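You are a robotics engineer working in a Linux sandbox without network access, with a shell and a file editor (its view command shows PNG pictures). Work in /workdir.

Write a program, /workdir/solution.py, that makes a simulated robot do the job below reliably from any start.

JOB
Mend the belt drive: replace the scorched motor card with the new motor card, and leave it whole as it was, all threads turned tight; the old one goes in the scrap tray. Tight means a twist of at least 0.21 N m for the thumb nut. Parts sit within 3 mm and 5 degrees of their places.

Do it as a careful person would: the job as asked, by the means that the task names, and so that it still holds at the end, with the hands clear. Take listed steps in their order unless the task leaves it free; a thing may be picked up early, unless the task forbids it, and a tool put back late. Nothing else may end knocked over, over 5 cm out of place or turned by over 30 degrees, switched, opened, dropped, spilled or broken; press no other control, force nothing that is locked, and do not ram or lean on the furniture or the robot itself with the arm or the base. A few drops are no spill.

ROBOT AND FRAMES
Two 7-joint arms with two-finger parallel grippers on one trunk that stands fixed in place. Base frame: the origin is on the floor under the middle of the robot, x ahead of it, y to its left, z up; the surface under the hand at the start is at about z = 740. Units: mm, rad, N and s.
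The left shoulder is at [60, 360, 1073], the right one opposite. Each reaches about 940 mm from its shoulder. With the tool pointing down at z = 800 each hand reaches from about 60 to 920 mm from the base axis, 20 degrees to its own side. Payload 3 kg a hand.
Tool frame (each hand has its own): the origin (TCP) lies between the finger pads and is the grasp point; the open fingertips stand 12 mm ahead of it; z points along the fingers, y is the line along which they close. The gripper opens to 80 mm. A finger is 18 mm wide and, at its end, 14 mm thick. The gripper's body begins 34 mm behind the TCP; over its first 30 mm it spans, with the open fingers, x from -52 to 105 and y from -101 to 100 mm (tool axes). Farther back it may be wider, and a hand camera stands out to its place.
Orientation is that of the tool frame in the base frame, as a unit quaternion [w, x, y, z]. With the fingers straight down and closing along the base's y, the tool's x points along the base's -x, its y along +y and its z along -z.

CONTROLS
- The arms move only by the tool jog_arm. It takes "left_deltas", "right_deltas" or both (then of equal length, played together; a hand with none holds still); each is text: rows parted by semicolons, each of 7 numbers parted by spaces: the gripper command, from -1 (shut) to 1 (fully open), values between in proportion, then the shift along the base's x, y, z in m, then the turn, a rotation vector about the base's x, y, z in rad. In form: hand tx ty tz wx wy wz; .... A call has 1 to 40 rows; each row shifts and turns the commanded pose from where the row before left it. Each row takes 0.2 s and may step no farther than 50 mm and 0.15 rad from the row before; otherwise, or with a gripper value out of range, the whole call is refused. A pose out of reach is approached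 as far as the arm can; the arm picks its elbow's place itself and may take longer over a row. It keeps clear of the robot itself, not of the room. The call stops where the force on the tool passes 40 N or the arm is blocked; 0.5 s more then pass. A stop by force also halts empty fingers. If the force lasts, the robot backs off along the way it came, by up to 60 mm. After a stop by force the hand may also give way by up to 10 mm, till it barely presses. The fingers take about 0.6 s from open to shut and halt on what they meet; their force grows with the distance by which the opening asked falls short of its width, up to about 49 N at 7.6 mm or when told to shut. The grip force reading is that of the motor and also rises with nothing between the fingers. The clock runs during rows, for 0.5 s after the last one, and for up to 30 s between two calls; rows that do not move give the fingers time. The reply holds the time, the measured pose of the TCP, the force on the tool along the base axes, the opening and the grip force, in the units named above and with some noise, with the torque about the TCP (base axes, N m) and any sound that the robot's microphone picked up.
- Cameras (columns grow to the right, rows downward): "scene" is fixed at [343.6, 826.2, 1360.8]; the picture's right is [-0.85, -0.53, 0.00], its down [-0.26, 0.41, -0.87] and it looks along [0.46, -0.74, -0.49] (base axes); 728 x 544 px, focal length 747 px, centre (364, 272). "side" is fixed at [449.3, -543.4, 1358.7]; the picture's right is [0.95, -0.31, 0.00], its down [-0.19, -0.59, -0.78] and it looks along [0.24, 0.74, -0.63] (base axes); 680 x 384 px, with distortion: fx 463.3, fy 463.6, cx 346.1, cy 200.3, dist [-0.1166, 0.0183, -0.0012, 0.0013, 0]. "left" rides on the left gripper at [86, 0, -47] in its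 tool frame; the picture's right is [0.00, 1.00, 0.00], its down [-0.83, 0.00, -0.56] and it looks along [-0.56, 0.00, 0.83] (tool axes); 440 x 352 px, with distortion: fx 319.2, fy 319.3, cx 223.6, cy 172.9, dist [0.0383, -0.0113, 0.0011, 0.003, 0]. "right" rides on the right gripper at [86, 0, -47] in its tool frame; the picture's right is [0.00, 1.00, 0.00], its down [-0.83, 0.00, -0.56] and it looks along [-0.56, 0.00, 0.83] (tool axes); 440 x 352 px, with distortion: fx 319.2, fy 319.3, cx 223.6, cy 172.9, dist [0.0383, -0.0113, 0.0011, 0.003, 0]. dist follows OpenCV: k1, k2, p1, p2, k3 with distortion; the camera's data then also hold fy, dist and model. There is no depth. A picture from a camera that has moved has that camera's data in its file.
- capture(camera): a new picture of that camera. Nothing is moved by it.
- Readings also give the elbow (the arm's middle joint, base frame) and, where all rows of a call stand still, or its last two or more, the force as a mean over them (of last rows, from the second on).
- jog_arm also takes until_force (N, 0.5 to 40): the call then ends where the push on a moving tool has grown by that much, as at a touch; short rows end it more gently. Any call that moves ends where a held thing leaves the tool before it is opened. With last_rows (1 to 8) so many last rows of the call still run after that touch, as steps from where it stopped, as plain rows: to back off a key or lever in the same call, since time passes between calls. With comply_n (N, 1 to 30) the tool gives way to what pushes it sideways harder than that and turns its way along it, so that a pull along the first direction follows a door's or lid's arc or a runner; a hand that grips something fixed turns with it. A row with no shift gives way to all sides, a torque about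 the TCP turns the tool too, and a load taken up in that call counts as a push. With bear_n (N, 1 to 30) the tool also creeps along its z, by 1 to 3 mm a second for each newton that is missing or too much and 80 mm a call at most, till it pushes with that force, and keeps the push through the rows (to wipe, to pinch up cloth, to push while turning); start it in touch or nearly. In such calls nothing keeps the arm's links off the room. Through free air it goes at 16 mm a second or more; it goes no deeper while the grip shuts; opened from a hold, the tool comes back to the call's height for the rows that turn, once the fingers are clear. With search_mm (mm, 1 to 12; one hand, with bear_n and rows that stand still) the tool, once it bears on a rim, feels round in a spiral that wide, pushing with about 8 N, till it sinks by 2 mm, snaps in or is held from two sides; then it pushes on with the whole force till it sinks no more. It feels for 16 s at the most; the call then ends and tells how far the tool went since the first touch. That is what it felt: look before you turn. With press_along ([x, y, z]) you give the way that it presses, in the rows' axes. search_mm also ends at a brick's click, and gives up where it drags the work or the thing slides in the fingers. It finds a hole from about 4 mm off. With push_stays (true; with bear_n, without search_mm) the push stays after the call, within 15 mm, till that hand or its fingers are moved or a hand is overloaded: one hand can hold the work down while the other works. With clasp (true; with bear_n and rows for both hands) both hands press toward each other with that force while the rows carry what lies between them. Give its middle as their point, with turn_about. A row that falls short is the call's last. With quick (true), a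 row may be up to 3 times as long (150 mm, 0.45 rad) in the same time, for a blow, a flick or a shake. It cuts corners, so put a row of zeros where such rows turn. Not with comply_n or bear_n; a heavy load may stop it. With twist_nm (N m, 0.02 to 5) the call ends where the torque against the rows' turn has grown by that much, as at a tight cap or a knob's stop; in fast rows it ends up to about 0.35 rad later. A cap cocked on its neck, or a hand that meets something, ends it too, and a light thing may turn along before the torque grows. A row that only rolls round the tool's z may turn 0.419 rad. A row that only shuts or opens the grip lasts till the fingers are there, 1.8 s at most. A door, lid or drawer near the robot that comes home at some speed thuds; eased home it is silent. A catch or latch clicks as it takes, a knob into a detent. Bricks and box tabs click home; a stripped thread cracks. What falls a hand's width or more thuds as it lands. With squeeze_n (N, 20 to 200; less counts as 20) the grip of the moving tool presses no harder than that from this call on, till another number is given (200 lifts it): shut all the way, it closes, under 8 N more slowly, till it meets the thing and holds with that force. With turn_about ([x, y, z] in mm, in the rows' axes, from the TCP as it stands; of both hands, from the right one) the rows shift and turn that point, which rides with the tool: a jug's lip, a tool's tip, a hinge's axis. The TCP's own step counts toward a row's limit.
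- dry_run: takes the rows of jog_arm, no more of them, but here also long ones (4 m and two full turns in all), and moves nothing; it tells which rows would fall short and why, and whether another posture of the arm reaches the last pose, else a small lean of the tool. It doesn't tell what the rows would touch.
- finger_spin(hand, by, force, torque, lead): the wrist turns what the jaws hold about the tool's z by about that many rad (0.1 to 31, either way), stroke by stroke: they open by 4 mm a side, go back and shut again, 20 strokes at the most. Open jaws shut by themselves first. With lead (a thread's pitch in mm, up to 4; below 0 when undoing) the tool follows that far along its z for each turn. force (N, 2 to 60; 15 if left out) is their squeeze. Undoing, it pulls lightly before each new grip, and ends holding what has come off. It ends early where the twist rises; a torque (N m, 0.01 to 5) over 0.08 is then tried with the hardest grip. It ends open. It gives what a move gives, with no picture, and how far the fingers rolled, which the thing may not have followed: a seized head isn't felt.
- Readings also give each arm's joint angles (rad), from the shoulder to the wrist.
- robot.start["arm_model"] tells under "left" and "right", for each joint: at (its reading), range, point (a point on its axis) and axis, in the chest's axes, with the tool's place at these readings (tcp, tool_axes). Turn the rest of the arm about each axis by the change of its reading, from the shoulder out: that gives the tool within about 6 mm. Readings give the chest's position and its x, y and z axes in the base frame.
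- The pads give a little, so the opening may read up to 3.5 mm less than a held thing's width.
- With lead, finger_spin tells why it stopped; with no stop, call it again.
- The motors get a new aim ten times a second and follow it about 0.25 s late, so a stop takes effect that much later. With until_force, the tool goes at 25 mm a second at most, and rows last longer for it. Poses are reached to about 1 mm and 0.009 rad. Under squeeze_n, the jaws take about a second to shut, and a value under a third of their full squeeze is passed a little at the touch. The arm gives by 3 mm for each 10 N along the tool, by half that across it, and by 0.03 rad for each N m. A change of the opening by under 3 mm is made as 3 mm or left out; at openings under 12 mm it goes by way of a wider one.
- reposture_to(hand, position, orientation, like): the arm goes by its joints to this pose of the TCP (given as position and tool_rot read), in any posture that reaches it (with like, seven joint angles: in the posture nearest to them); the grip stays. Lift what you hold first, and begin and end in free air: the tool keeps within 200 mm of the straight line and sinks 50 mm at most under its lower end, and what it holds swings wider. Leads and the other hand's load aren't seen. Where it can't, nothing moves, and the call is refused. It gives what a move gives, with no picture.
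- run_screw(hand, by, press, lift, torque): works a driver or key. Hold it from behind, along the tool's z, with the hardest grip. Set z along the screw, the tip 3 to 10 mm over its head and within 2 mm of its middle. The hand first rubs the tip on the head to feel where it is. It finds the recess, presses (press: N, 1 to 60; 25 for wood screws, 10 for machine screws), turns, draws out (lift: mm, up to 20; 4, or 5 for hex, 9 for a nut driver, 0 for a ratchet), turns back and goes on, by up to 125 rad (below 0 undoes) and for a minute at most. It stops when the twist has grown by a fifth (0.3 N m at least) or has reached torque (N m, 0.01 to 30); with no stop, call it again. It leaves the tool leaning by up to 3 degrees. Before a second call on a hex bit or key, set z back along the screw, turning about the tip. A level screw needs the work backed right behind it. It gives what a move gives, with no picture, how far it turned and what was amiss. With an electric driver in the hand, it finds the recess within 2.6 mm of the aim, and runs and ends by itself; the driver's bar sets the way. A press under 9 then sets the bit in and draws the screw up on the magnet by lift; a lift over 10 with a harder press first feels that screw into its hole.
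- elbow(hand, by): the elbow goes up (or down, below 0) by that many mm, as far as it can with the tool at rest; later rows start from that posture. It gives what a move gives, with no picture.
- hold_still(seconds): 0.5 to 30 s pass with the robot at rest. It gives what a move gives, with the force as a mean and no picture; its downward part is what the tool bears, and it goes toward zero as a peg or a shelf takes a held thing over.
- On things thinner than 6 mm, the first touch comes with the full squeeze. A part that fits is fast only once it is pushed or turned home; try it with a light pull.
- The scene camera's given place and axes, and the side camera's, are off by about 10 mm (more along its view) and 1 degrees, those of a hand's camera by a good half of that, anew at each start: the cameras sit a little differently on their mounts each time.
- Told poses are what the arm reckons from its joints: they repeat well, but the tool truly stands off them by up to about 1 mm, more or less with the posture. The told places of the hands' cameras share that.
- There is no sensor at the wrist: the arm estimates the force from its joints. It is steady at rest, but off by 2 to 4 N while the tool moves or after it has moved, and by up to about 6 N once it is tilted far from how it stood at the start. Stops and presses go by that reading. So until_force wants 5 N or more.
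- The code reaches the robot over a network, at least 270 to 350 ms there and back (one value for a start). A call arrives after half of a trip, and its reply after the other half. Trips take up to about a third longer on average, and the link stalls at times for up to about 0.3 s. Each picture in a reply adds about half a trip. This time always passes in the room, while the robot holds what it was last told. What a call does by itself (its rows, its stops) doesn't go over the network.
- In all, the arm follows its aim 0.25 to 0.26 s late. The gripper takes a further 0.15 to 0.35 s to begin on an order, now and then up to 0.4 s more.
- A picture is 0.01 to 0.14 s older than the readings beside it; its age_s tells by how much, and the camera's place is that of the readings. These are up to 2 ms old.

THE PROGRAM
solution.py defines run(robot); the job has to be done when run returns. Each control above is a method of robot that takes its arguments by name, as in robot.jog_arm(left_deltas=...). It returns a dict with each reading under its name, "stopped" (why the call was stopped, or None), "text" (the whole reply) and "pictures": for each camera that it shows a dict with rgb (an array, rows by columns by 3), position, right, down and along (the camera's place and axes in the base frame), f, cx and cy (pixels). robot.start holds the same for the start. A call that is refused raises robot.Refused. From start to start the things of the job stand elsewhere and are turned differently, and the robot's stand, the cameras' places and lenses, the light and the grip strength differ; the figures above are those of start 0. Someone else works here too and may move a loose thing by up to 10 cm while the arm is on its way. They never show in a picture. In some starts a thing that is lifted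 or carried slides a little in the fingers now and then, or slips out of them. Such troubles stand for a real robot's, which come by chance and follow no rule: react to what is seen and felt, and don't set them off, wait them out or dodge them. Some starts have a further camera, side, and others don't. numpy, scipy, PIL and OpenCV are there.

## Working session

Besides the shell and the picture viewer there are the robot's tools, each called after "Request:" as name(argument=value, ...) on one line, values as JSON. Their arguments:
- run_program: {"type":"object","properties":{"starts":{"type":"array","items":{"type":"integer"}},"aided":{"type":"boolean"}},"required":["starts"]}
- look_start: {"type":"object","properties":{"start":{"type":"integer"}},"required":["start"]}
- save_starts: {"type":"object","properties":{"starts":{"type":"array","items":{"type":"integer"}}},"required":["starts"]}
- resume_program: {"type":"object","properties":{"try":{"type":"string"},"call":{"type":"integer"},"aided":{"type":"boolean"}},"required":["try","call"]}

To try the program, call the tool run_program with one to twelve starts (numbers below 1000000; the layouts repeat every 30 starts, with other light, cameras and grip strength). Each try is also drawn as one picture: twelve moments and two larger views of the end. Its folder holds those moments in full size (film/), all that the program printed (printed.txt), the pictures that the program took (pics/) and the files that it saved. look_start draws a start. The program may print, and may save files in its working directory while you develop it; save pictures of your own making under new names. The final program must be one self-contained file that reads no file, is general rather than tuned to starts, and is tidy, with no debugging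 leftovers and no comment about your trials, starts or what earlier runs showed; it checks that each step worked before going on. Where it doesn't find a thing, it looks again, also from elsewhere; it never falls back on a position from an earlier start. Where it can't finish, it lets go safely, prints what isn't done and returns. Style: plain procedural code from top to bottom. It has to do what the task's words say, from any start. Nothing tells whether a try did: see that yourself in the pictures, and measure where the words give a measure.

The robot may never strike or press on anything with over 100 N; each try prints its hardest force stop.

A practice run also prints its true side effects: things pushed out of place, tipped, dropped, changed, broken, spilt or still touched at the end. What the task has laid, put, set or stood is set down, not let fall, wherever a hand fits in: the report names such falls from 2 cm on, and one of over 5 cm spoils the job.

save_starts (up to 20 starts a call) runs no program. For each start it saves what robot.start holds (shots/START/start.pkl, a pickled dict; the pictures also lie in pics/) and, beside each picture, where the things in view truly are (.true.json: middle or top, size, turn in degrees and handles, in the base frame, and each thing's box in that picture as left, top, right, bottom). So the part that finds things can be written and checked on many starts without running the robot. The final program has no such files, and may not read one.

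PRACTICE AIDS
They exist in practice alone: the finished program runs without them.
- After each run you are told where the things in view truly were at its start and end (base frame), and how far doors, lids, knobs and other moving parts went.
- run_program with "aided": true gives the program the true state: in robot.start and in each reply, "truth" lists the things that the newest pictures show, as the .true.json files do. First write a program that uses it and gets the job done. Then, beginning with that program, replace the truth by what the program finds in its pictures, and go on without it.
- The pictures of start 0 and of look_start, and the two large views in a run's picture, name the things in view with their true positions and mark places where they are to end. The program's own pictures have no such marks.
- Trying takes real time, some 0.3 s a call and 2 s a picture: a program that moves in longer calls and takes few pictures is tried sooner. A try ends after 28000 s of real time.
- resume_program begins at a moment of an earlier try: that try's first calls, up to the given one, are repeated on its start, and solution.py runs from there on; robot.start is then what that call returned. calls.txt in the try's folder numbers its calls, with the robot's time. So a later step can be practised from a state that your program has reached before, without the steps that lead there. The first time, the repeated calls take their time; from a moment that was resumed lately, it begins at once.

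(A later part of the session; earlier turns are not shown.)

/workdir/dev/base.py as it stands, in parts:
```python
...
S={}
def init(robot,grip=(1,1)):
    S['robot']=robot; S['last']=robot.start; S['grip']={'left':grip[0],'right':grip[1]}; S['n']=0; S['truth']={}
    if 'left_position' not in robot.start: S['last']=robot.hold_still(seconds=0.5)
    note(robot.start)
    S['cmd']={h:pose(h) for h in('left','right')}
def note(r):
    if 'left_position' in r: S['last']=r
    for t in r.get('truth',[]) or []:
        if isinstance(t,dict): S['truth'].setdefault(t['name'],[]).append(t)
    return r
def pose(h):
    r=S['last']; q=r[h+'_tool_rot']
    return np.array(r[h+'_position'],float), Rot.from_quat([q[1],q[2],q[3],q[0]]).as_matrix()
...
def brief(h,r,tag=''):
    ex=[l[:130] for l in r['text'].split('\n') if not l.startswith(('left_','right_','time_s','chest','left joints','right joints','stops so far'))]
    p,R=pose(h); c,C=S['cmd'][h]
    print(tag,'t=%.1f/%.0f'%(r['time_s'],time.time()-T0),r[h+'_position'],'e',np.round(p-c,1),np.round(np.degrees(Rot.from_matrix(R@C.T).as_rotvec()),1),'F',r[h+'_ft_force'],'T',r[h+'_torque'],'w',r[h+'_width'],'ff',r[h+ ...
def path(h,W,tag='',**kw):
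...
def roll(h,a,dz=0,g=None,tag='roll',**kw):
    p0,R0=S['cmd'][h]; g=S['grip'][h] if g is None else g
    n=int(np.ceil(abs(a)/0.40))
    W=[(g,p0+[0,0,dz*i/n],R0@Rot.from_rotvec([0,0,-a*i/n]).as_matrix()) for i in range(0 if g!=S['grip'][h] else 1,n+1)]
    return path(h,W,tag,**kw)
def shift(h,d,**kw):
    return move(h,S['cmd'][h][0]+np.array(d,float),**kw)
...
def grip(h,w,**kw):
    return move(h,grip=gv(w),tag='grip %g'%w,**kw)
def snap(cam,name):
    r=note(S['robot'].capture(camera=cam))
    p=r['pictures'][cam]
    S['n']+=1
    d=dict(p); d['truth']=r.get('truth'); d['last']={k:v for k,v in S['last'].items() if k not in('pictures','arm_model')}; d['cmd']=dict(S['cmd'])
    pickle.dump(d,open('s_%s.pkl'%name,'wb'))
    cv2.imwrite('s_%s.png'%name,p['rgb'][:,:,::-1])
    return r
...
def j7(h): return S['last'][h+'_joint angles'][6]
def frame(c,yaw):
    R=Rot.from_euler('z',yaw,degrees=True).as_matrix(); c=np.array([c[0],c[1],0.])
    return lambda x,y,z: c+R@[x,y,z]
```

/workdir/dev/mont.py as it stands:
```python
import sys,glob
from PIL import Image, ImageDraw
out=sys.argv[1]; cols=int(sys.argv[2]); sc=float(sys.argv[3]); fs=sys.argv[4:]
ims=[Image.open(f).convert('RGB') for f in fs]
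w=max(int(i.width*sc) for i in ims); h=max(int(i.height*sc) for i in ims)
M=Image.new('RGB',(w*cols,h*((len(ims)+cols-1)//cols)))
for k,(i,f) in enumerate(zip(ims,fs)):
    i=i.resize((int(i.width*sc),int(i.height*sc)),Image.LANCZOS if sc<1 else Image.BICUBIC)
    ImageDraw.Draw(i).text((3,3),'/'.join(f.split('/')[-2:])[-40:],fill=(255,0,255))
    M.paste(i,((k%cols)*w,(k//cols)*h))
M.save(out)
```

```bash
cd /workdir; cut -c1-190 runs/009_start0/printed.txt | sed 's/\["stopped in row.*/STOP/' | grep -v '^ t=' | sed 's/\[180.0, 122.0, 141.0\]//; s/\.0\b//g'
```

```text
card 2 0 0 t=450.2/158 [740.2, 176, 890.7] e [0. 0. 0.] [0. 0. 0.] F [-1.3, -1.5, -0.5] T [0.02, -0.12, 0.13] w 9.5 ff 48.9 j7 -0.77 STOP
   TRUE drive chassis [739, 178, 810]  -71 0 [740, 881]
   TRUE scorched motor card [740, 175, 860] [138, 10, 72] -72 1 [823, 897]
card -4 0 0 t=455.8/168 [738.7, 178.6, 852.2] e [ 0.6 -3.1  2.2] [ 0.4 -0.3  0.1] F [2.1, -3.8, 0.3] T [-0.28, -0.09, 0.36] w 9.5 ff 49 j7 -0.74 
   TRUE drive chassis [739, 178, 810]  -71 0 [740, 881]
   TRUE scorched motor card [739, 179, 821] [138, 10, 72] -71 1 [785, 858]
card 0 2 0 t=462.1/177 [740, 178.5, 849.4] e [-1.3 -0.  -0.6] [0.5 0.3 0.1] F [-4.1, 0.3, -3] T [-0.17, 0.07, 0.25] w 9.5 ff 48.7 j7 -0.75 
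   TRUE drive chassis [739, 178, 810]  -71 0 [740, 881]
   TRUE scorched motor card [740, 178, 819] [138, 10, 72] -71 0 [782, 855]
card 0 -3.5 0 t=467.6/185 [735.7, 176.5, 873.8] e [0. 0. 0.] [0. 0. 0.] F [-2.7, 1.2, -2.4] T [-0.05, -0.19, 0.15] w 9.5 ff 49 j7 -0.75 STOP
   TRUE drive chassis [739, 178, 810]  -71 0 [740, 881]
   TRUE scorched motor card [736, 176, 843] [138, 10, 72] -71 0 [807, 879]
card 0 0 2.5 t=472.3/192 [739.3, 178.7, 874.2] e [0. 0. 0.] [0. 0. 0.] F [0.2, 0.6, -0.7] T [0, 0.07, 0.15] w 9.5 ff 49 j7 -0.72 STOP
   TRUE drive chassis [739, 178, 810]  -71 0 [740, 881]
   TRUE scorched motor card [739, 178, 844] [138, 10, 72] -69 0 [807, 880]
card touch t=479.2/204 [739.3, 178.1, 827.5] e [0. 0. 0.] [0. 0. 0.] F [-0.7, 1, -2.8] T [-0.09, -0.1, 0.2] w 9.5 ff 49.2 j7 -0.75 STOP
push t=480.7/206 [739.4, 177.8, 827.7] e [ 0.1 -0.3  1.7] [0.4 0.1 0.1] F [-1.6, 1.7, 0.3] T [-0.13, -0.14, 0.14] w 9.5 ff 49.1 j7 -0.74 
push t=482.1/208 [739.7, 177.9, 827.7] e [ 0.4 -0.2  3.2] [ 0.4  0.3 -0.1] F [-3.2, 1.3, 2.2] T [-0.16, -0.06, 0.13] w 9.5 ff 49.4 j7 -0.75 
push t=483.6/210 [739.6, 177.9, 827.6] e [ 0.3 -0.2  4.6] [0.4 0.1 0.1] F [-3.1, 2.7, 3.8] T [-0.19, -0.11, 0.13] w 9.5 ff 48.9 j7 -0.74 
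push t=485.1/212 [739.7, 178.1, 827.5] e [0.4 0.  6. ] [0.3 0.2 0.1] F [-4.3, 3.4, 7.3] T [-0.22, -0.05, 0.12] w 9.5 ff 48.6 j7 -0.75 
push t=486.5/214 [739.8, 178.3, 827.4] e [0.5 0.2 7.4] [0.1 0.2 0.1] F [-5, 3.8, 9.3] T [-0.25, -0.02, 0.12] w 9.5 ff 48.9 j7 -0.75 
push t=488/216 [740.1, 178.5, 827.3] e [0.8 0.4 8.8] [0.1 0.2 0.1] F [-7.3, 4.5, 13.3] T [-0.26, -0.01, 0.12] w 9.5 ff 48.4 j7 -0.75 
push t=489.5/219 [740.1, 178.6, 827.3] e [ 0.8  0.5 10.3] [0.2 0.1 0.1] F [-8.6, 4.9, 15.3] T [-0.25, -0.03, 0.11] w 9.5 ff 49.5 j7 -0.75 
push t=490.9/221 [740.1, 178.6, 827.2] e [ 0.8  0.5 11.7] [0.2 0.1 0.1] F [-12.7, 7.1, 19.9] T [-0.25, -0.02, 0.09] w 9.5 ff 48.7 j7 -0.75 
push t=492.4/223 [740.1, 178.6, 827.2] e [ 0.8  0.5 13.2] [0.3 0.  0.1] F [-13.8, 7.7, 21.5] T [-0.24, -0.02, 0.09] w 9.5 ff 49.2 j7 -0.75 
   TRUE drive chassis [739, 178, 810]  -71 0 [740, 881]
   TRUE scorched motor card [740, 178, 797] [138, 10, 72] -71 1 [759, 834]
grip 16 t=496.6/229 [740.1, 178.6, 827.2] e [0.8 0.5 8.2] [0.3 0.  0.1] F [-1.6, 0.6, -3.6] T [-0.11, -0.13, 0.15] w 16.5 ff 0 j7 -0.75 
   TRUE drive chassis [739, 178, 810]  -71 0 [740, 881]
   TRUE scorched motor card [740, 178, 797] [138, 10, 72] -71 2 [759, 835]
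grip 0 t=521.2/249 [631, 280.8, 759.8] e [ 0.  -0.2  0.8] [ 0.2 -0.1  0.1] F [0.2, 1.6, 0.1] T [-0.23, -0.04, 0.13] w 13.2 ff 40.2 j7 -2.07 
comb in t=530.6/262 [711.6, 211.1, 832.7] e [0. 0. 0.] [0. 0. 0.] F [-1.6, -0.3, -0.5] T [-0.02, -0.33, 0.03] w 13.2 ff 40.4 j7 -1.91 STOP
grip 19 t=536.5/270 [711.1, 212.1, 832.9] e [-0.5  1.   0.2] [0. 0. 0.] F [-1.1, 0.2, -1.9] T [-0.03, -0.29, -0.03] w 19.2 ff 0.3 j7 -1.91 
   TRUE card comb [726, 217, 820] [14, 84, 19] -72 27 [806, 835]
   TRUE card comb [695, 427, 749] [14, 84, 19] -97 0 [740, 759]
deeper t=538.6/274 [712.1, 212.7, 824.7] e [0. 0. 0.] [0. 0. 0.] F [-2.7, 1.6, -2.9] T [-0.26, -0.42, -0.13] w 16.5 ff 0.6 j7 -1.90 STOP
grip 0 t=549.4/283 [609.1, -0.1, 757.4] e [-0.9  0.5  0.4] [-0.3  0.1 -0.1] F [0.5, -0.3, -2.9] T [-0.13, 0.04, 0.07] w 49.7 ff 48.9 j7 -0.78 
   TRUE fan plate [739, 177, 923] [170, 100, 21] -71 1 [912, 935]
plate 1 0 t=557/293 [739.9, 177.3, 898.6] e [0. 0. 0.] [0. 0. 0.] F [-1, 0.1, -5.4] T [-0.13, -0.12, 0.09] w 49.7 ff 49.2 j7 -0.88 STOP
   TRUE drive chassis [739, 178, 810]  -71 0 [740, 881]
   TRUE fan plate [740, 176, 892] [170, 100, 21] -71 0 [881, 902]
plate -2 0 t=561.9/301 [738.4, 179.3, 880.1] e [-0.4 -0.5  0.1] [ 0.  -0.2  0.3] F [1.3, 2.1, -2.5] T [-0.28, -0.07, 0.38] w 49.7 ff 49 j7 -0.87 
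   TRUE drive chassis [739, 178, 810]  -71 0 [740, 881]
   TRUE fan plate [739, 178, 873] [170, 100, 21] -71 0 [863, 884]
plate 0 2 t=566.7/308 [741, 178.8, 898] e [0. 0. 0.] [0. 0. 0.] F [-3.1, 1.6, -2.4] T [-0.06, -0.27, 0.1] w 49.7 ff 48.4 j7 -0.88 STOP
   TRUE drive chassis [739, 178, 810]  -71 0 [740, 881]
   TRUE fan plate [741, 177, 891] [170, 100, 21] -72 0 [880, 902]
plate 0 -3 t=571/314 [736.5, 176.2, 898.4] e [0. 0. 0.] [0. 0. 0.] F [0.1, 0.6, -2.3] T [-0.17, 0.04, 0.15] w 49.7 ff 48.7 j7 -0.87 STOP
   TRUE drive chassis [739, 178, 810]  -71 0 [740, 881]
   TRUE fan plate [737, 175, 892] [170, 100, 21] -72 0 [881, 902]
plate 0 0 t=575.9/322 [739.3, 178.5, 879.7] e [-0.1  0.6 -0.3] [0. 0. 0.] F [-0.2, 0.1, -5.8] T [-0.1, 0.05, 0.11] w 49.7 ff 48.9 j7 -0.88 
   TRUE drive chassis [739, 178, 810]  -71 0 [740, 881]
   TRUE fan plate [739, 177, 873] [170, 100, 21] -72 0 [862, 883]
plate down t=579/327 [739.6, 178.4, 849.5] e [0. 0. 0.] [0. 0. 0.] F [-0.5, 0.1, -4] T [0.01, -0.14, 0.08] w 49.7 ff 49.2 j7 -0.87 STOP
grip 70 t=580.5/329 [738.5, 177.8, 849.4] e [-1.1 -0.6 -0.1] [ 0.  -0.  -0.1] F [-0.9, 0.3, -4.5] T [-0.05, -0.09, 0.06] w 69.7 ff 0.1 j7 -0.87 
   TRUE drive chassis [739, 178, 810]  -71 0 [740, 881]
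   TRUE fan plate [739, 177, 842] [170, 100, 21] -71 0 [832, 853]
grip 0 t=590.7/338 [739, 329, 752.7] e [-1.  -0.3 -0.3] [-0.  0.  0.] F [-0.3, 2, -2.3] T [-0.28, -0.03, 0.1] w 57.5 ff 25 j7 -1.36 
   TRUE air filter [738, 178, 924] [58, 58, 14] -71 0 [917, 931]
filter 2 0 t=598.8/350 [739.4, 176.1, 861.7] e [0. 0. 0.] [0. 0. 0.] F [-1, 1.2, -2.8] T [-0.14, -0.12, 0.28] w 57.5 ff 24.9 j7 -0.86 STOP
   TRUE air filter [739, 176, 856] [58, 58, 14] -71 0 [849, 863]
filter 0 3.5 t=602.2/356 [742.4, 178.1, 865.4] e [0. 0. 0.] [0. 0. 0.] F [-0.4, 1, -4.2] T [-0.27, -0.05, 0.25] w 57.5 ff 24.8 j7 -0.86 STOP
   TRUE air filter [742, 178, 860] [58, 58, 14] -71 0 [853, 867]
filter 0 0 t=605.9/363 [740.2, 177.7, 861.5] e [0. 0. 0.] [0. 0. 0.] F [-0.4, 1.7, -2.8] T [-0.23, -0.2, 0.13] w 57.5 ff 24.5 j7 -0.86 STOP
   TRUE air filter [740, 178, 856] [58, 58, 14] -71 0 [849, 863]
grip 76 t=607.7/367 [739.7, 178.8, 861.1] e [-0.5  1.1 -0.4] [0. 0. 0.] F [-0.2, 1.6, -2.7] T [-0.17, -0.17, 0.08] w 75.6 ff 0.1 j7 -0.86 
   TRUE air filter [739, 179, 856] [58, 58, 14] -71 0 [849, 863]
grip 0 t=618.1/377 [640, 600.4, 840.6] e [-0.6  1.  -0.4] [ 0.1  0.1 -0. ] F [-1.5, 0.8, -3.2] T [-0.06, -0.26, 0.16] w 13.8 ff 48.6 j7 -1.89 
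   TRUE drive cover [740, 176, 963] [180, 122, 108] -72 0 [909, 1017]
cover 2 0 t=627.4/390 [740.1, 176.6, 935] e [0. 0. 0.] [0. 0. 0.] F [-0.2, 1.3, -4.8] T [-0.12, 0.12, 0.15] w 13.8 ff 49.4 j7 -0.87 STOP
   TRUE drive chassis [739, 178, 810]  -71 0 [740, 881]
   TRUE drive cover [740, 175, 888] [180, 122, 108] -72 0 [834, 943]
cover 0 3 t=632.3/398 [740.7, 179.2, 932] e [0. 0. 0.] [0. 0. 0.] F [-0.5, 1.5, -6.5] T [-0.3, 0.03, 0.05] w 13.8 ff 49.5 j7 -0.88 STOP
   TRUE drive chassis [739, 178, 810]  -71 0 [740, 881]
   TRUE drive cover [741, 178, 885] [180, 122, 108] -71 1 [830, 940]
cover 0 0 t=637/406 [740.3, 178, 932.6] e [0. 0. 0.] [0. 0. 0.] F [-1.4, 0.2, -8] T [-0.14, -0.11, 0.01] w 13.8 ff 49.4 j7 -0.87 STOP
   TRUE drive chassis [739, 178, 810]  -71 0 [740, 881]
   TRUE drive cover [740, 176, 886] [180, 122, 108] -71 1 [831, 941]
grip 40 t=639/410 [740.6, 177.5, 933.4] e [ 0.3 -0.5  0.8] [ 0.1 -0.1 -0. ] F [-0.6, -0.2, -5.2] T [-0.15, -0.07, -0.06] w 40 ff 0.1 j7 -0.87 
   TRUE drive chassis [739, 178, 810]  -71 0 [740, 881]
   TRUE drive cover [739, 178, 842] [180, 122, 108] -71 0 [788, 896]
grip 0 t=650.6/420 [599.7, 349.7, 755] e [-0.3 -0.3  1. ] [-0.3  0.   0.2] F [-1.2, 1.9, -4] T [-0.25, 0.01, 0.2] w 26.7 ff 49 j7 -1.37 
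   TRUE thumb nut [714, 250, 924] [28, 28, 17] 137 0 [915, 932]
   TRUE thumb nut [600, 410, 748] [28, 28, 17] 72 0 [740, 757]
nut touch t=659.9/438 [714.8, 250.9, 890.8] e [0. 0. 0.] [0. 0. 0.] F [0.3, 1.3, -4.4] T [-0.16, -0.06, 0.17] w 26.7 ff 48.6 j7 0.22 STOP
   TRUE thumb nut [714, 251, 884] [28, 28, 17] 137 0 [876, 893]
   TRUE thumb nut [600, 410, 748] [28, 28, 17] 72 0 [740, 757]
```

```bash
cd /workdir; tail -1 runs/009_start0/calls.txt
cat > dev/e4.py <<'E'
def nut(h,tag):
    r=snap(h,tag)
    for t in r['truth']:
        if t['name']=='thumb nut' and t['centre'][2]>800: print('   NUT',t['centre'],t['yaw'],t['tilt'],t['foot_top_z'])
def run(robot):
    init(robot,grip=(-1,1))
    h='left'; yaw=-71.3; D=frame([739.4,177.9],yaw)
    shift(h,[0,0,-1.5],wait=2)
    roll(h,-2.8,-0.45,twist_nm=0.4); nut(h,'a')
    shift(h,[0,0,5.5],wait=3,tag='pull'); shift(h,[0,0,-4.5],wait=1)
    for k in range(6):
        grip(h,38); roll(h,5.2); grip(h,0,squeeze_n=20)
        r=roll(h,-5.2,-0.83,twist_nm=0.4); nut(h,'b%d'%k)
        if r['stopped']: break
    grip(h,38); roll(h,2.6-j7(h)); grip(h,0,squeeze_n=20)
    for k in range(22):
        p0,R0=S['cmd'][h]; W=[(-1,p0+[0,0,-0.04],R0@Rot.from_rotvec([0,0,0.23]).as_matrix())]*3
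        path(h,W,'step')
        if k%2: nut(h,'c%d'%k)
E
cat dev/base.py dev/e4.py > solution.py
```

```text
361 660.3 s capture
```

Request:
resume_program(try="009_start0", call=361, aided=true)

```text
start 0: the program ran to its end; ended at 782 s after 71 calls; force stops 0; side effects: dr nut is still touched; picture: runs/010_start0/film.png
truly, at the start (base frame, mm): drive chassis middle [739.0, 178.0, 810.0], turned -71.0 degrees; drive cover middle [739.0, 178.0, 842.0], turned -71.0 degrees; motor card middle [836.0, 451.0, 781.0], turned -102.0 degrees; thumb nut middle [714.0, 251.0, 878.0], turned -71.0 degrees; thumb nut middle [764.0, 106.0, 878.0], turned -71.0 degrees; scrap top [757.0, -99.0, 744.0], turned -90.0 degrees; scrap tray middle [757.0, -99.0, 752.0], turned -90.0 degrees
truly, at the end (base frame, mm): drive chassis middle [739.0, 178.0, 810.0], turned -71.0 degrees; card comb middle [725.0, 218.0, 817.0], turned -71.0 degrees; card comb middle [695.0, 427.0, 749.0], turned -97.0 degrees; fan plate middle [739.0, 178.0, 842.0], turned -71.0 degrees; drive cover middle [739.0, 178.0, 842.0], turned -71.0 degrees; speed card middle [768.0, 188.0, 791.0], turned -71.0 degrees; motor card middle [836.0, 451.0, 781.0], turned -102.0 degrees; brake card middle [711.0, 168.0, 791.0], turned -71.0 degrees; thumb nut middle [714.0, 251.0, 878.0], turned 108.0 degrees; thumb nut middle [600.0, 410.0, 748.0], turned 72.0 degrees; scorched motor card middle [739.0, 178.0, 796.0], turned -71.0 degrees; scrap top [757.0, -99.0, 744.0], turned -90.0 degrees; card holder middle [836.0, 451.0, 752.0], turned -102.0 degrees; leaflet middle [997.0, 231.0, 873.0], turned -90.0 degrees; scrap tray middle [757.0, -99.0, 752.0], turned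 -90.0 degrees
.7 -0.3 -0.1] [-0.1  0.3 -0.3] F [-4.8, -0.6, -1.0] T [-0.09, 0.12, 0.02] w 27.0 ff 17.9 j7 0.29 
   NUT [714.0, 251.0, 879.0] -127.0 0 [870.0, 887.0]
step t=759.0/449 [714.0, 250.7, 884.9] e [-0.7 -0.2 -0.2] [-0.1  0.2 -0.3] F [-5.7, -0.5, -2.2] T [-0.12, -0.11, 0.03] w 27.0 ff 17.8 j7 0.07 
step t=760.5/454 [713.9, 250.8, 884.9] e [-0.8 -0.1 -0.2] [-0.2  0.4 -0.4] F [-3.6, 0.7, -1.2] T [-0.31, 0.18, 0.16] w 27.0 ff 17.6 j7 -0.15 
   NUT [714.0, 251.0, 879.0] -153.0 0 [870.0, 887.0]
step t=762.5/462 [713.9, 250.9, 885.0] e [-0.8  0.  -0.1] [-0.1  0.2 -0.5] F [-3.3, 0.2, -3.5] T [-0.29, 0.15, 0.1] w 27.0 ff 17.7 j7 -0.37 
step t=764.0/466 [713.9, 251.0, 885.0] e [-0.8  0.1 -0.1] [-0.1  0.3 -0.3] F [-6.2, 1.8, -3.3] T [-0.17, 0.13, 0.17] w 27.0 ff 17.6 j7 -0.59 
   NUT [714.0, 251.0, 879.0] -179.0 0 [870.0, 887.0]
step t=766.0/474 [714.0, 251.1, 885.0] e [-0.7  0.2 -0.1] [-0.1  0.3 -0.3] F [-3.3, 3.1, -3.5] T [-0.29, 0.05, 0.09] w 27.0 ff 17.4 j7 -0.81 
step t=767.5/478 [714.1, 251.2, 884.9] e [-0.6  0.3 -0.2] [ 0.2  0.5 -0.2] F [-2.4, 1.6, -4.0] T [-0.19, 0.18, 0.11] w 27.0 ff 17.4 j7 -1.02 
   NUT [714.0, 251.0, 879.0] 155.0 0 [870.0, 887.0]
step t=769.5/484 [714.2, 251.2, 884.9] e [-0.5  0.3 -0.2] [ 0.2  0.3 -0.4] F [-3.1, 2.0, -3.6] T [-0.28, 0.0, 0.17] w 27.0 ff 17.5 j7 -1.23 
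step t=770.9/489 [714.3, 251.3, 884.9] e [-0.4  0.4 -0.2] [ 0.3  0.4 -0.1] F [-5.2, 1.5, -3.2] T [-0.28, -0.2, 0.17] w 27.0 ff 17.5 j7 -1.45 
   NUT [714.0, 251.0, 878.0] 128.0 0 [870.0, 887.0]
step t=772.9/495 [714.4, 251.1, 884.9] e [-0.3  0.2 -0.2] [ 0.4  0.3 -0. ] F [-3.5, 2.3, -3.2] T [-0.08, -0.15, 0.03] w 27.0 ff 17.5 j7 -1.66 
step t=774.3/499 [714.7, 250.2, 884.9] e [ 0.  -0.7 -0.2] [0.3 0.3 0.2] F [-2.9, -0.4, -3.5] T [-0.01, 0.1, 0.15] w 27.3 ff 20.0 j7 -1.87 
   NUT [714.0, 251.0, 878.0] 108.0 0 [870.0, 887.0]
step t=776.3/505 [714.5, 250.7, 885.0] e [-0.2 -0.2 -0.1] [ 0.4  0.1 -0.1] F [-3.7, 1.1, -2.9] T [-0.1, 0.01, 0.11] w 27.5 ff 21.3 j7 -2.08 
step t=777.8/509 [714.4, 250.5, 885.2] e [-0.3 -0.4  0.1] [0.2 0.1 0.3] F [-0.3, 0.1, -3.2] T [-0.25, 0.08, 0.02] w 27.0 ff 18.3 j7 -2.30 
   NUT [714.0, 251.0, 878.0] 108.0 0 [870.0, 887.0]
step t=779.8/515 [714.6, 250.7, 885.1] e [-0.1 -0.2  0. ] [ 0.3 -0.3  0.1] F [0.5, 1.7, -3.5] T [-0.21, 0.04, -0.02] w 27.5 ff 21.5 j7 -2.51 
step t=781.2/519 [714.5, 250.6, 885.0] e [-0.2 -0.3 -0.1] [ 0.3 -0.1 -0.2] F [-3.5, 2.8, -2.3] T [-0.19, -0.14, -0.09] w 27.0 ff 17.9 j7 -2.73 
   NUT [714.0, 251.0, 878.0] 108.0 0 [870.0, 887.0]
```

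```bash
cd /workdir; cut -c1-250 runs/010_start0/printed.txt | sed 's/\["stopped in row/STOP/' | head -60| sed 's/\.0\b//g'; python dev/mont.py v/a.png 4 1.1 runs/009_start0/s_{k_home,k_rel,comb_hand,comb_in,p_hand,p1_0,p0_0,f_hand,v_hand,v0_0,n_hand,n_touch}.png
```

```text
 t=661.9/226 [714.7, 250.9, 890.8] e [0.  0.  1.5] [0. 0. 0.] F [-0.7, 1.6, -1.2] T [-0.16, -0.04, 0.18] w 26.7 ff 48.9 j7 0.22 
roll t=664.2/233 [714.5, 250.9, 890.4] e [-0.2  0.   1.5] [-0.1 -0.4 -0. ] F [-1.1, 0.1, -0.5] T [-0.13, -0.11, 0.2] w 26.7 ff 48.6 j7 -2.36 
   NUT [714, 251, 884] -24 0 [876, 893]
pull t=666.4/241 [714.5, 250.9, 890.4] e [-0.2  0.  -4. ] [-0.1 -0.3 -0. ] F [2.8, -0.9, -10.3] T [-0.1, -0.17, 0.22] w 26.7 ff 49.1 j7 -2.35 
 t=667.7/244 [714.5, 250.9, 890.4] e [-0.2  0.   0.5] [-0.1 -0.3 -0. ] F [-0.5, -0.1, -3.5] T [-0.12, -0.08, 0.2] w 26.7 ff 48.6 j7 -2.35 
grip 38 t=668.9/246 [714.4, 250.9, 890.4] e [-0.3  0.   0.5] [-0.1 -0.4 -0. ] F [-0.8, -0.2, -3.5] T [-0.11, -0.1, 0.22] w 37.5 ff 0 j7 -2.35 
roll t=672.8/248 [714.8, 250.1, 890.9] e [ 0.1 -0.8  1. ] [-0.3 -0.2  0.3] F [-0.5, 0.9, -2.1] T [-0.19, 0.04, -0.08] w 37.5 ff 0 j7 2.08 
grip 0 t=674.7/251 [714.9, 250.3, 890.4] e [ 0.2 -0.6  0.5] [-0.2 -0.1  0.1] F [-0.3, 1.5, -3.9] T [-0.29, -0.01, -0.07] w 27 ff 19.2 j7 2.08 
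roll t=679.4/264 [714.9, 250.9, 889.4] e [0.2 0.  0.3] [-0.1 -0.2 -0. ] F [-0.5, 1.5, -1.9] T [-0.23, 0.02, 0.04] w 27 ff 17.8 j7 -2.71 
   NUT [714, 251, 883] 35 0 [875, 892]
grip 38 t=681.2/269 [714.9, 250.9, 889.4] e [0.2 0.  0.3] [-0.1 -0.2  0.1] F [-0.5, 1, -1.8] T [-0.23, 0, 0.07] w 37.8 ff 0.1 j7 -2.71 
roll t=684.8/272 [714.7, 250.6, 889] e [ 0.  -0.3 -0.1] [-0.2 -0.3  0.1] F [-0.8, 0.3, -4] T [-0.1, 0.06, 0.13] w 37.8 ff 0 j7 2.07 
grip 0 t=686.7/274 [714.7, 250.8, 889.1] e [ 0.  -0.1  0. ] [-0.3 -0.4  0. ] F [-1, 0.4, -3.8] T [-0.13, 0.04, 0.17] w 27 ff 19.5 j7 2.07 
roll t=690.1/283 [714.7, 250.8, 888.3] e [ 0.  -0.1  0. ] [-0.2 -0.2 -0. ] F [-0.4, 1.5, -3.2] T [-0.22, 0.01, 0.06] w 27 ff 18.1 j7 -2.72 
   NUT [714, 251, 882] 96 0 [874, 891]
grip 38 t=692.1/287 [714.7, 250.8, 888.3] e [ 0.  -0.1  0. ] [-0.1 -0.1  0.1] F [-0.4, 1.1, -3.5] T [-0.19, 0.01, 0.08] w 37.8 ff 0.1 j7 -2.71 
roll t=695.7/290 [714.8, 250.3, 888.6] e [ 0.1 -0.6  0.3] [-0.1  0.   0.1] F [-1.1, -0.9, -3] T [-0.07, -0.1, -0.06] w 37.8 ff 0 j7 2.08 
grip 0 t=697.5/292 [714.8, 250.7, 888.6] e [ 0.1 -0.2  0.3] [-0.2  0.1  0.1] F [-0.2, -0.5, -1.6] T [-0.11, -0.05, -0.05] w 27 ff 19 j7 2.08 
roll t=701.4/301 [714.6, 250.8, 887.9] e [-0.1 -0.1  0.4] [-0.  -0.4 -0.1] F [-0.8, 2.4, -1.6] T [-0.45, 0.11, 0.02] w 27 ff 18.5 j7 -2.71 
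   NUT [714, 251, 882] 155 0 [873, 890]
grip 38 t=703.4/305 [714.6, 250.8, 887.8] e [-0.1 -0.1  0.3] [-0.  -0.4 -0. ] F [-0.8, 1.8, -1.9] T [-0.4, 0.07, 0.04] w 37.8 ff 0.1 j7 -2.70 
roll t=706.9/308 [714.9, 250.8, 887.6] e [ 0.2 -0.1  0.1] [-0.1 -0.2  0.4] F [0, 0.1, -5] T [-0.1, -0.01, 0] w 37.8 ff 0.1 j7 2.08 
grip 0 t=708.9/310 [714.6, 250.8, 887.8] e [-0.1 -0.1  0.3] [-0.1 -0.2 -0.1] F [-0.2, 0, -4.8] T [-0.04, 0.01, 0.04] w 27 ff 18.9 j7 2.07 
roll t=712.4/320 [714.5, 250.9, 887.2] e [-0.2  0.   0.5] [-0.1 -0.1 -0.1] F [-1.7, 1.7, -3.6] T [-0.14, -0.24, 0.06] w 27 ff 17.9 j7 -2.71 
   NUT [714, 251, 881] -144 0 [872, 889]
grip 38 t=714.4/325 [714.5, 250.9, 887.2] e [-0.2  0.   0.5] [-0.1 -0.1  0.1] F [-1.5, 1, -3.4] T [-0.18, -0.24, 0.09] w 37.8 ff 0.1 j7 -2.71 
roll t=717.9/327 [715.5, 250.6, 886.4] e [ 0.8 -0.3 -0.3] [-0.3 -0.1  0.7] F [-1, -0.1, -2.9] T [-0.21, -0.09, 0] w 37.8 ff 0.1 j7 2.08 
grip 0 t=719.8/331 [714.6, 251, 887.2] e [-0.1  0.1  0.5] [-0.3 -0.1  0.1] F [-0.3, 1.1, -2.9] T [-0.22, -0.15, -0.08] w 27 ff 19.2 j7 2.07 
roll t=724.5/347 [714.4, 250.8, 886.5] e [-0.3 -0.1  0.6] [-0.  -0.1 -0.2] F [-0.1, 0.8, -2.5] T [0.01, -0.06, -0.07] w 27 ff 17.9 j7 -2.71 
   NUT [714, 251, 880] -85 0 [871, 888]
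grip 38 t=726.5/353 [714.4, 250.8, 886.5] e [-0.3 -0.1  0.6] [-0.1 -0.1 -0.1] F [-0.1, 0.7, -2.4] T [-0.03, -0.07, -0.04] w 37.8 ff 0.1 j7 -2.71 
roll t=729.9/355 [714.7, 250.2, 886.6] e [ 0.  -0.7  0.7] [-0.2  0.   0.7] F [-0.4, 2.1, -2.5] T [-0.34, 0.05, 0.03] w 37.8 ff 0 j7 2.08 
grip 0 t=732/358 [714.7, 250.6, 886.8] e [ 0.  -0.3  0.9] [-0.2  0.   0.1] F [-1.3, 1.7, -0.7] T [-0.25, -0.1, 0.07] w 27 ff 19.3 j7 2.07 
roll t=735.5/372 [714.8, 250.9, 885.9] e [0.1 0.  0.8] [ 0.  -0.2 -0.1] F [0.2, 1.6, -2.8] T [-0.06, 0.07, 0.06] w 27 ff 18.4 j7 -2.72 
   NUT [714, 251, 879] -25 0 [871, 888]
grip 38 t=737.5/379 [714.8, 250.9, 885.8] e [0.1 0.  0.7] [-0.1 -0.2 -0. ] F [-0.8, 1, -3.4] T [-0.08, 0.06, 0.09] w 37.8 ff 0.1 j7 -2.72 
roll t=741.8/382 [714.6, 249.9, 885.3] e [-0.1 -1.   0.2] [ 0. -0.  0.] F [0.9, 1.1, -4.1] T [-0.24, 0.2, 0.09] w 37.8 ff 0 j7 2.08 
grip 0 t=743.6/386 [714.7, 250.6, 885.3] e [ 0.  -0.3  0.2] [ 0. -0.  0.] F [0.7, 0.6, -4.3] T [-0.2, 0.12, 0.1] w 27 ff 19 j7 2.08 
step t=745.1/392 [714.7, 250.4, 885.2] e [ 0.  -0.5  0.1] [-0.2 -0.1  0. ] F [-1.9, 0.3, -3.8] T [-0.2, -0.15, -0.04] w 27 ff 17.9 j7 1.85 
step t=746.6/398 [714.6, 250.3, 885.2] e [-0.1 -0.6  0.1] [-0.4 -0.  -0.3] F [-0.1, -0.6, -2] T [0.04, 0.04, -0.05] w 27 ff 17.5 j7 1.62 
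   NUT [714, 251, 879] -48 0 [870, 887]
step t=748.6/407 [714.4, 250.3, 885.1] e [-0.3 -0.6  0. ] [-0.4  0.1 -0.1] F [-2.8, 1.6, -3.8] T [-0.1, -0.19, -0.13] w 27 ff 17.8 j7 1.40 
step t=750/413 [714.3, 250.2, 885.1] e [-0.4 -0.7  0. ] [-0.5  0.3 -0. ] F [-3.2, 1.3, -1.1] T [-0.22, 0.05, 0.2] w 27 ff 18.2 j7 1.18 
   NUT [714, 251, 879] -74 0 [870, 887]
step t=752/422 [714.2, 250.2, 885.1] e [-0.5 -0.7  0. ] [-0.5  0.3 -0.3] F [-4, -0.7, -2.3] T [-0.12, 0.16, 0.11] w 27 ff 17.6 j7 0.95 
step t=753.5/428 [714.2, 250.4, 885] e [-0.5 -0.5 -0.1] [-0.4  0.4 -0.5] F [-5.3, -0.5, -2.4] T [-0.01, -0.02, -0.03] w 27 ff 17.9 j7 0.72 
   NUT [714, 251, 879] -100 0 [870, 887]
step t=755.5/436 [714.1, 250.5, 885] e [-0.6 -0.4 -0.1] [-0.3  0.4 -0.2] F [-5.4, 0.3, -2.8] T [-0.15, -0.03, -0.03] w 27 ff 17.7 j7 0.51 
step t=757/441 [714, 250.6, 885] e [-0.7 -0.3 -0.1] [-0.1  0.3 -0.3] F [-4.8, -0.6, -1] T [-0.09, 0.12, 0.02] w 27 ff 17.9 j7 0.29 
   NUT [714, 251, 879] -127 0 [870, 887]
step t=759/449 [714, 250.7, 884.9] e [-0.7 -0.2 -0.2] [-0.1  0.2 -0.3] F [-5.7, -0.5, -2.2] T [-0.12, -0.11, 0.03] w 27 ff 17.8 j7 0.07 
step t=760.5/454 [713.9, 250.8, 884.9] e [-0.8 -0.1 -0.2] [-0.2  0.4 -0.4] F [-3.6, 0.7, -1.2] T [-0.31, 0.18, 0.16] w 27 ff 17.6 j7 -0.15 
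   NUT [714, 251, 879] -153 0 [870, 887]
step t=762.5/462 [713.9, 250.9, 885] e [-0.8  0.  -0.1] [-0.1  0.2 -0.5] F [-3.3, 0.2, -3.5] T [-0.29, 0.15, 0.1] w 27 ff 17.7 j7 -0.37 
step t=764/466 [713.9, 251, 885] e [-0.8  0.1 -0.1] [-0.1  0.3 -0.3] F [-6.2, 1.8, -3.3] T [-0.17, 0.13, 0.17] w 27 ff 17.6 j7 -0.59 
   NUT [714, 251, 879] -179 0 [870, 887]
step t=766/474 [714, 251.1, 885] e [-0.7  0.2 -0.1] [-0.1  0.3 -0.3] F [-3.3, 3.1, -3.5] T [-0.29, 0.05, 0.09] w 27 ff 17.4 j7 -0.81 
step t=767.5/478 [714.1, 251.2, 884.9] e [-0.6  0.3 -0.2] [ 0.2  0.5 -0.2] F [-2.4, 1.6, -4] T [-0.19, 0.18, 0.11] w 27 ff 17.4 j7 -1.02 
   NUT [714, 251, 879] 155 0 [870, 887]
step t=769.5/484 [714.2, 251.2, 884.9] e [-0.5  0.3 -0.2] [ 0.2  0.3 -0.4] F [-3.1, 2, -3.6] T [-0.28, 0, 0.17] w 27 ff 17.5 j7 -1.23 
```

View /workdir/v/a.png

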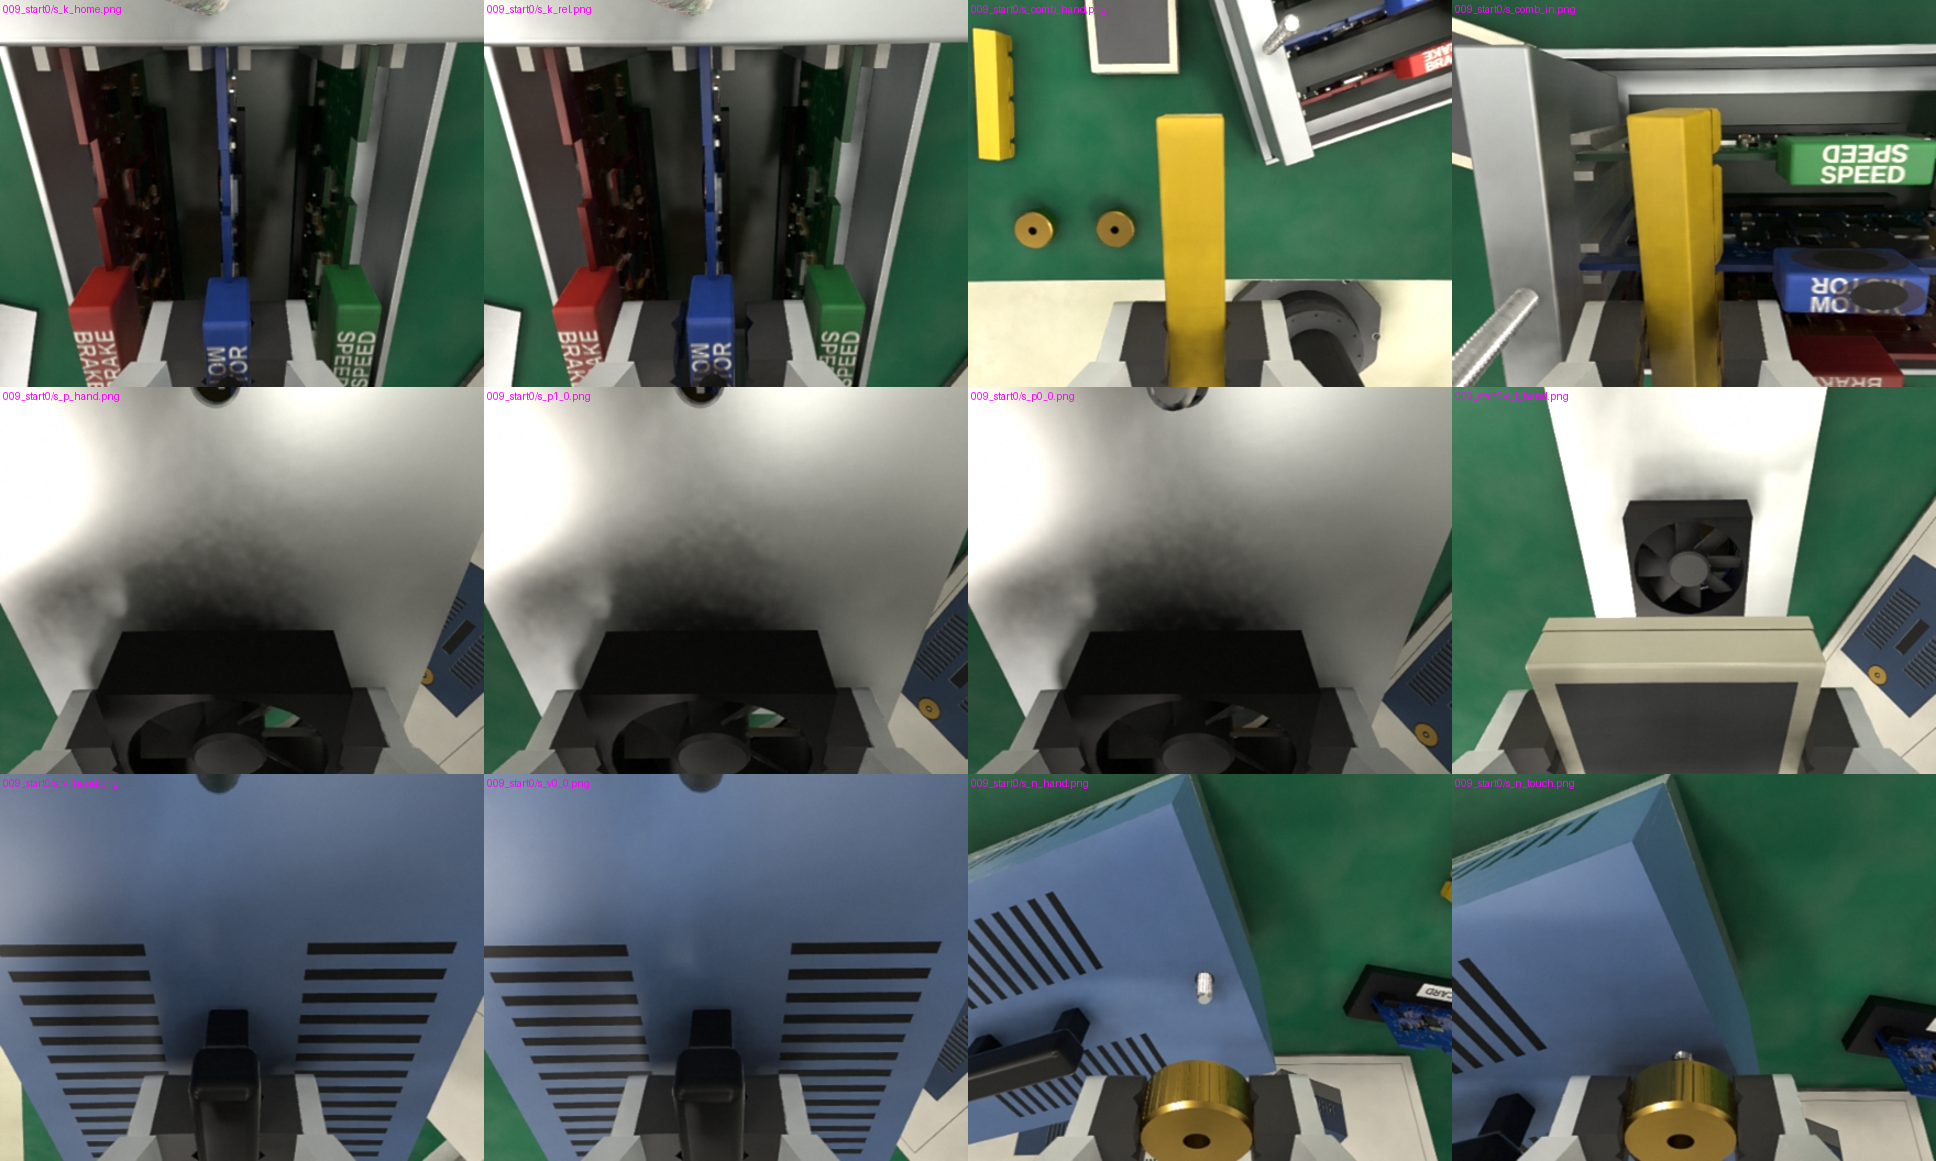

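```bash
cd /workdir; tail -1 runs/010_start0/calls.txt
cat > dev/e5.py <<'E'
def nut(h,tag):
    r=snap(h,tag)
    for t in r['truth']:
        if t['name']=='thumb nut' and t['centre'][2]>800 or t['name']=='drive cover': print('   NUT',t['centre'],t['yaw'],t['tilt'],t['foot_top_z'])
def run(robot):
    init(robot,grip=(-1,1))
    h='left'; yaw=-71.3; D=frame([739.4,177.9],yaw)
    grip(h,38); roll(h,2.0-j7(h)); roll(h,-0.3,tag='free'); roll(h,-0.3,tag='free'); grip(h,0,squeeze_n=200)
    for k in range(10):
        p0,R0=S['cmd'][h]; W=[(-1,p0,R0@Rot.from_rotvec([0,0,0.03]).as_matrix())]*3
        path(h,W,'step')
        if k%3==2: nut(h,'c%d'%k)
    grip(h,38); grip(h,0)
    p0,R0=S['cmd'][h]; W=[(-1,p0,R0@Rot.from_rotvec([0,0,0.04*k]).as_matrix()) for k in range(1,26)]
    path(h,W,'slow',twist_nm=0.3); nut(h,'d')
    grip(h,38); grip(h,0)
    p0,R0=S['cmd'][h]; W=[(-1,p0,R0@Rot.from_rotvec([0,0,0.04*k]).as_matrix()) for k in range(1,26)]
    path(h,W,'slow',twist_nm=0.5); nut(h,'e')
    grip(h,38)
    r=note(robot.finger_spin(hand=h,by=2.0,force=40,torque=0.35,lead=1.0)); brief(h,r,'spin'); print(r['text'][:900]); nut(h,'f')
    S['cmd'][h]=pose(h)
    grip(h,38); grip(h,0,squeeze_n=200)
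    roll(h,-2.0 if j7(h)>-0.7 else -0.5); nut(h,'g')
    grip(h,38); roll(h,-2-j7(h)); grip(h,0)
    for k in range(10):
        p0,R0=S['cmd'][h]; W=[(-1,p0,R0@Rot.from_rotvec([0,0,-0.02]).as_matrix())]*3
        path(h,W,'undo')
        if k%3==2: nut(h,'u%d'%k)
E
cat dev/base.py dev/e5.py > solution.py
```

```text
432 781.6 s capture
```

Request:
resume_program(try="010_start0", call=432, aided=true)

```text
start 0: the program ran to its end; ended at 863 s after 49 calls; force stops 0; side effects: dr nut is still touched; picture: runs/011_start0/film.png
truly, at the start (base frame, mm): drive chassis middle [739.0, 178.0, 810.0], turned -71.0 degrees; drive cover middle [739.0, 178.0, 842.0], turned -71.0 degrees; motor card middle [836.0, 451.0, 781.0], turned -102.0 degrees; thumb nut middle [714.0, 251.0, 878.0], turned -71.0 degrees; thumb nut middle [764.0, 106.0, 878.0], turned -71.0 degrees; scrap top [757.0, -99.0, 744.0], turned -90.0 degrees; scrap tray middle [757.0, -99.0, 752.0], turned -90.0 degrees
truly, at the end (base frame, mm): drive chassis middle [739.0, 178.0, 810.0], turned -71.0 degrees; card comb middle [695.0, 427.0, 749.0], turned -97.0 degrees; drive cover middle [739.0, 178.0, 842.0], turned -71.0 degrees; motor card middle [836.0, 451.0, 781.0], turned -102.0 degrees; thumb nut middle [714.0, 251.0, 878.0], turned 89.0 degrees; thumb nut middle [600.0, 410.0, 748.0], turned 72.0 degrees; scrap top [757.0, -99.0, 744.0], turned -90.0 degrees; card holder middle [836.0, 451.0, 752.0], turned -102.0 degrees; leaflet middle [997.0, 231.0, 873.0], turned -90.0 degrees; scrap tray middle [757.0, -99.0, 752.0], turned -90.0 degrees
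 e [0. 0. 0.] [0. 0. 0.] F [0.2, 1.2, -1.7] T [-0.02, -0.07, -0.08] w 26.7 ff 48.8 j7 -0.11 
roll t=841.8/414 [714.5, 250.9, 884.8] e [-0.1  0.  -0.9] [ 0.   0.3 -0.2] F [-1.4, 0.6, -2.1] T [0.08, -0.31, -0.05] w 27.3 ff 48.7 j7 -1.98 
   NUT [739.0, 178.0, 842.0] -71.0 0 [788.0, 896.0]
   NUT [714.0, 251.0, 878.0] 86.0 0 [870.0, 887.0]
grip 38 t=843.6/419 [714.5, 251.0, 886.2] e [-0.1  0.1  0.5] [ 0.3 -0.1 -0.2] F [-1.7, -0.7, -1.9] T [0.08, -0.06, -0.05] w 38.1 ff 0.0 j7 -1.98 
roll t=844.9/420 [714.4, 250.9, 885.9] e [-0.2  0.   0.2] [ 0.2 -0.2 -0.2] F [-0.5, 0.2, -1.4] T [-0.01, 0.07, -0.04] w 38.1 ff 0.0 j7 -2.00 
grip 0 t=846.2/422 [714.4, 250.9, 886.0] e [-0.2  0.   0.3] [ 0.3 -0.2 -0.3] F [0.2, -0.1, -1.4] T [0.06, 0.26, -0.13] w 27.0 ff 49.0 j7 -2.00 
undo t=847.7/426 [714.4, 250.9, 886.1] e [-0.2  0.   0.4] [ 0.3 -0.2 -1. ] F [-3.0, -0.3, 3.1] T [0.1, 0.2, -0.31] w 27.0 ff 49.3 j7 -1.99 
undo t=849.2/430 [714.4, 250.9, 886.3] e [-0.2  0.   0.6] [ 0.1  0.  -0.8] F [-2.6, 1.4, 1.6] T [-0.13, -0.27, -0.25] w 27.0 ff 49.2 j7 -1.97 
undo t=850.7/434 [714.4, 250.8, 886.4] e [-0.2 -0.1  0.7] [ 0.1  0.  -0.8] F [-1.5, 1.5, 0.2] T [-0.08, -0.29, -0.23] w 27.0 ff 49.0 j7 -1.95 
   NUT [739.0, 178.0, 842.0] -71.0 0 [788.0, 896.0]
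   NUT [714.0, 251.0, 878.0] 87.0 0 [870.0, 887.0]
undo t=852.7/440 [714.4, 250.8, 886.4] e [-0.2 -0.1  0.7] [ 0.1  0.2 -0.7] F [-2.9, 0.2, 2.4] T [-0.06, 0.16, -0.24] w 27.0 ff 49.1 j7 -1.93 
undo t=854.2/444 [714.4, 250.8, 886.5] e [-0.2 -0.1  0.8] [ 0.2  0.3 -0.6] F [-0.1, 0.4, -0.6] T [-0.04, 0.17, -0.25] w 27.0 ff 48.9 j7 -1.91 
undo t=855.6/448 [714.5, 250.9, 886.5] e [-0.1  0.   0.8] [ 0.1  0.2 -0.5] F [-2.3, 0.6, 1.5] T [-0.12, 0.22, -0.2] w 27.0 ff 48.9 j7 -1.89 
   NUT [739.0, 178.0, 842.0] -71.0 0 [788.0, 896.0]
   NUT [714.0, 251.0, 878.0] 88.0 0 [870.0, 887.0]
undo t=857.6/454 [714.5, 250.9, 886.5] e [-0.1  0.   0.8] [ 0.1  0.3 -0.8] F [-4.0, -0.4, 2.1] T [-0.04, 0.07, -0.19] w 27.0 ff 48.8 j7 -1.87 
undo t=859.1/458 [714.5, 250.9, 886.4] e [-0.1  0.   0.7] [ 0.1  0.3 -0.7] F [-2.3, 1.0, 0.3] T [-0.16, -0.35, -0.07] w 27.0 ff 49.0 j7 -1.85 
undo t=860.5/462 [714.5, 250.9, 886.4] e [-0.1  0.   0.7] [ 0.1  0.3 -0.5] F [-2.3, 1.0, 1.6] T [-0.2, 0.27, -0.14] w 27.0 ff 48.9 j7 -1.83 
   NUT [739.0, 178.0, 842.0] -71.0 0 [788.0, 896.0]
   NUT [714.0, 251.0, 878.0] 89.0 0 [870.0, 887.0]
undo t=862.5/468 [714.4, 250.9, 886.4] e [-0.2  0.   0.7] [-0.1  0.  -0.4] F [-3.2, 0.6, 1.0] T [-0.14, 0.17, -0.1] w 27.0 ff 49.5 j7 -1.81
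```

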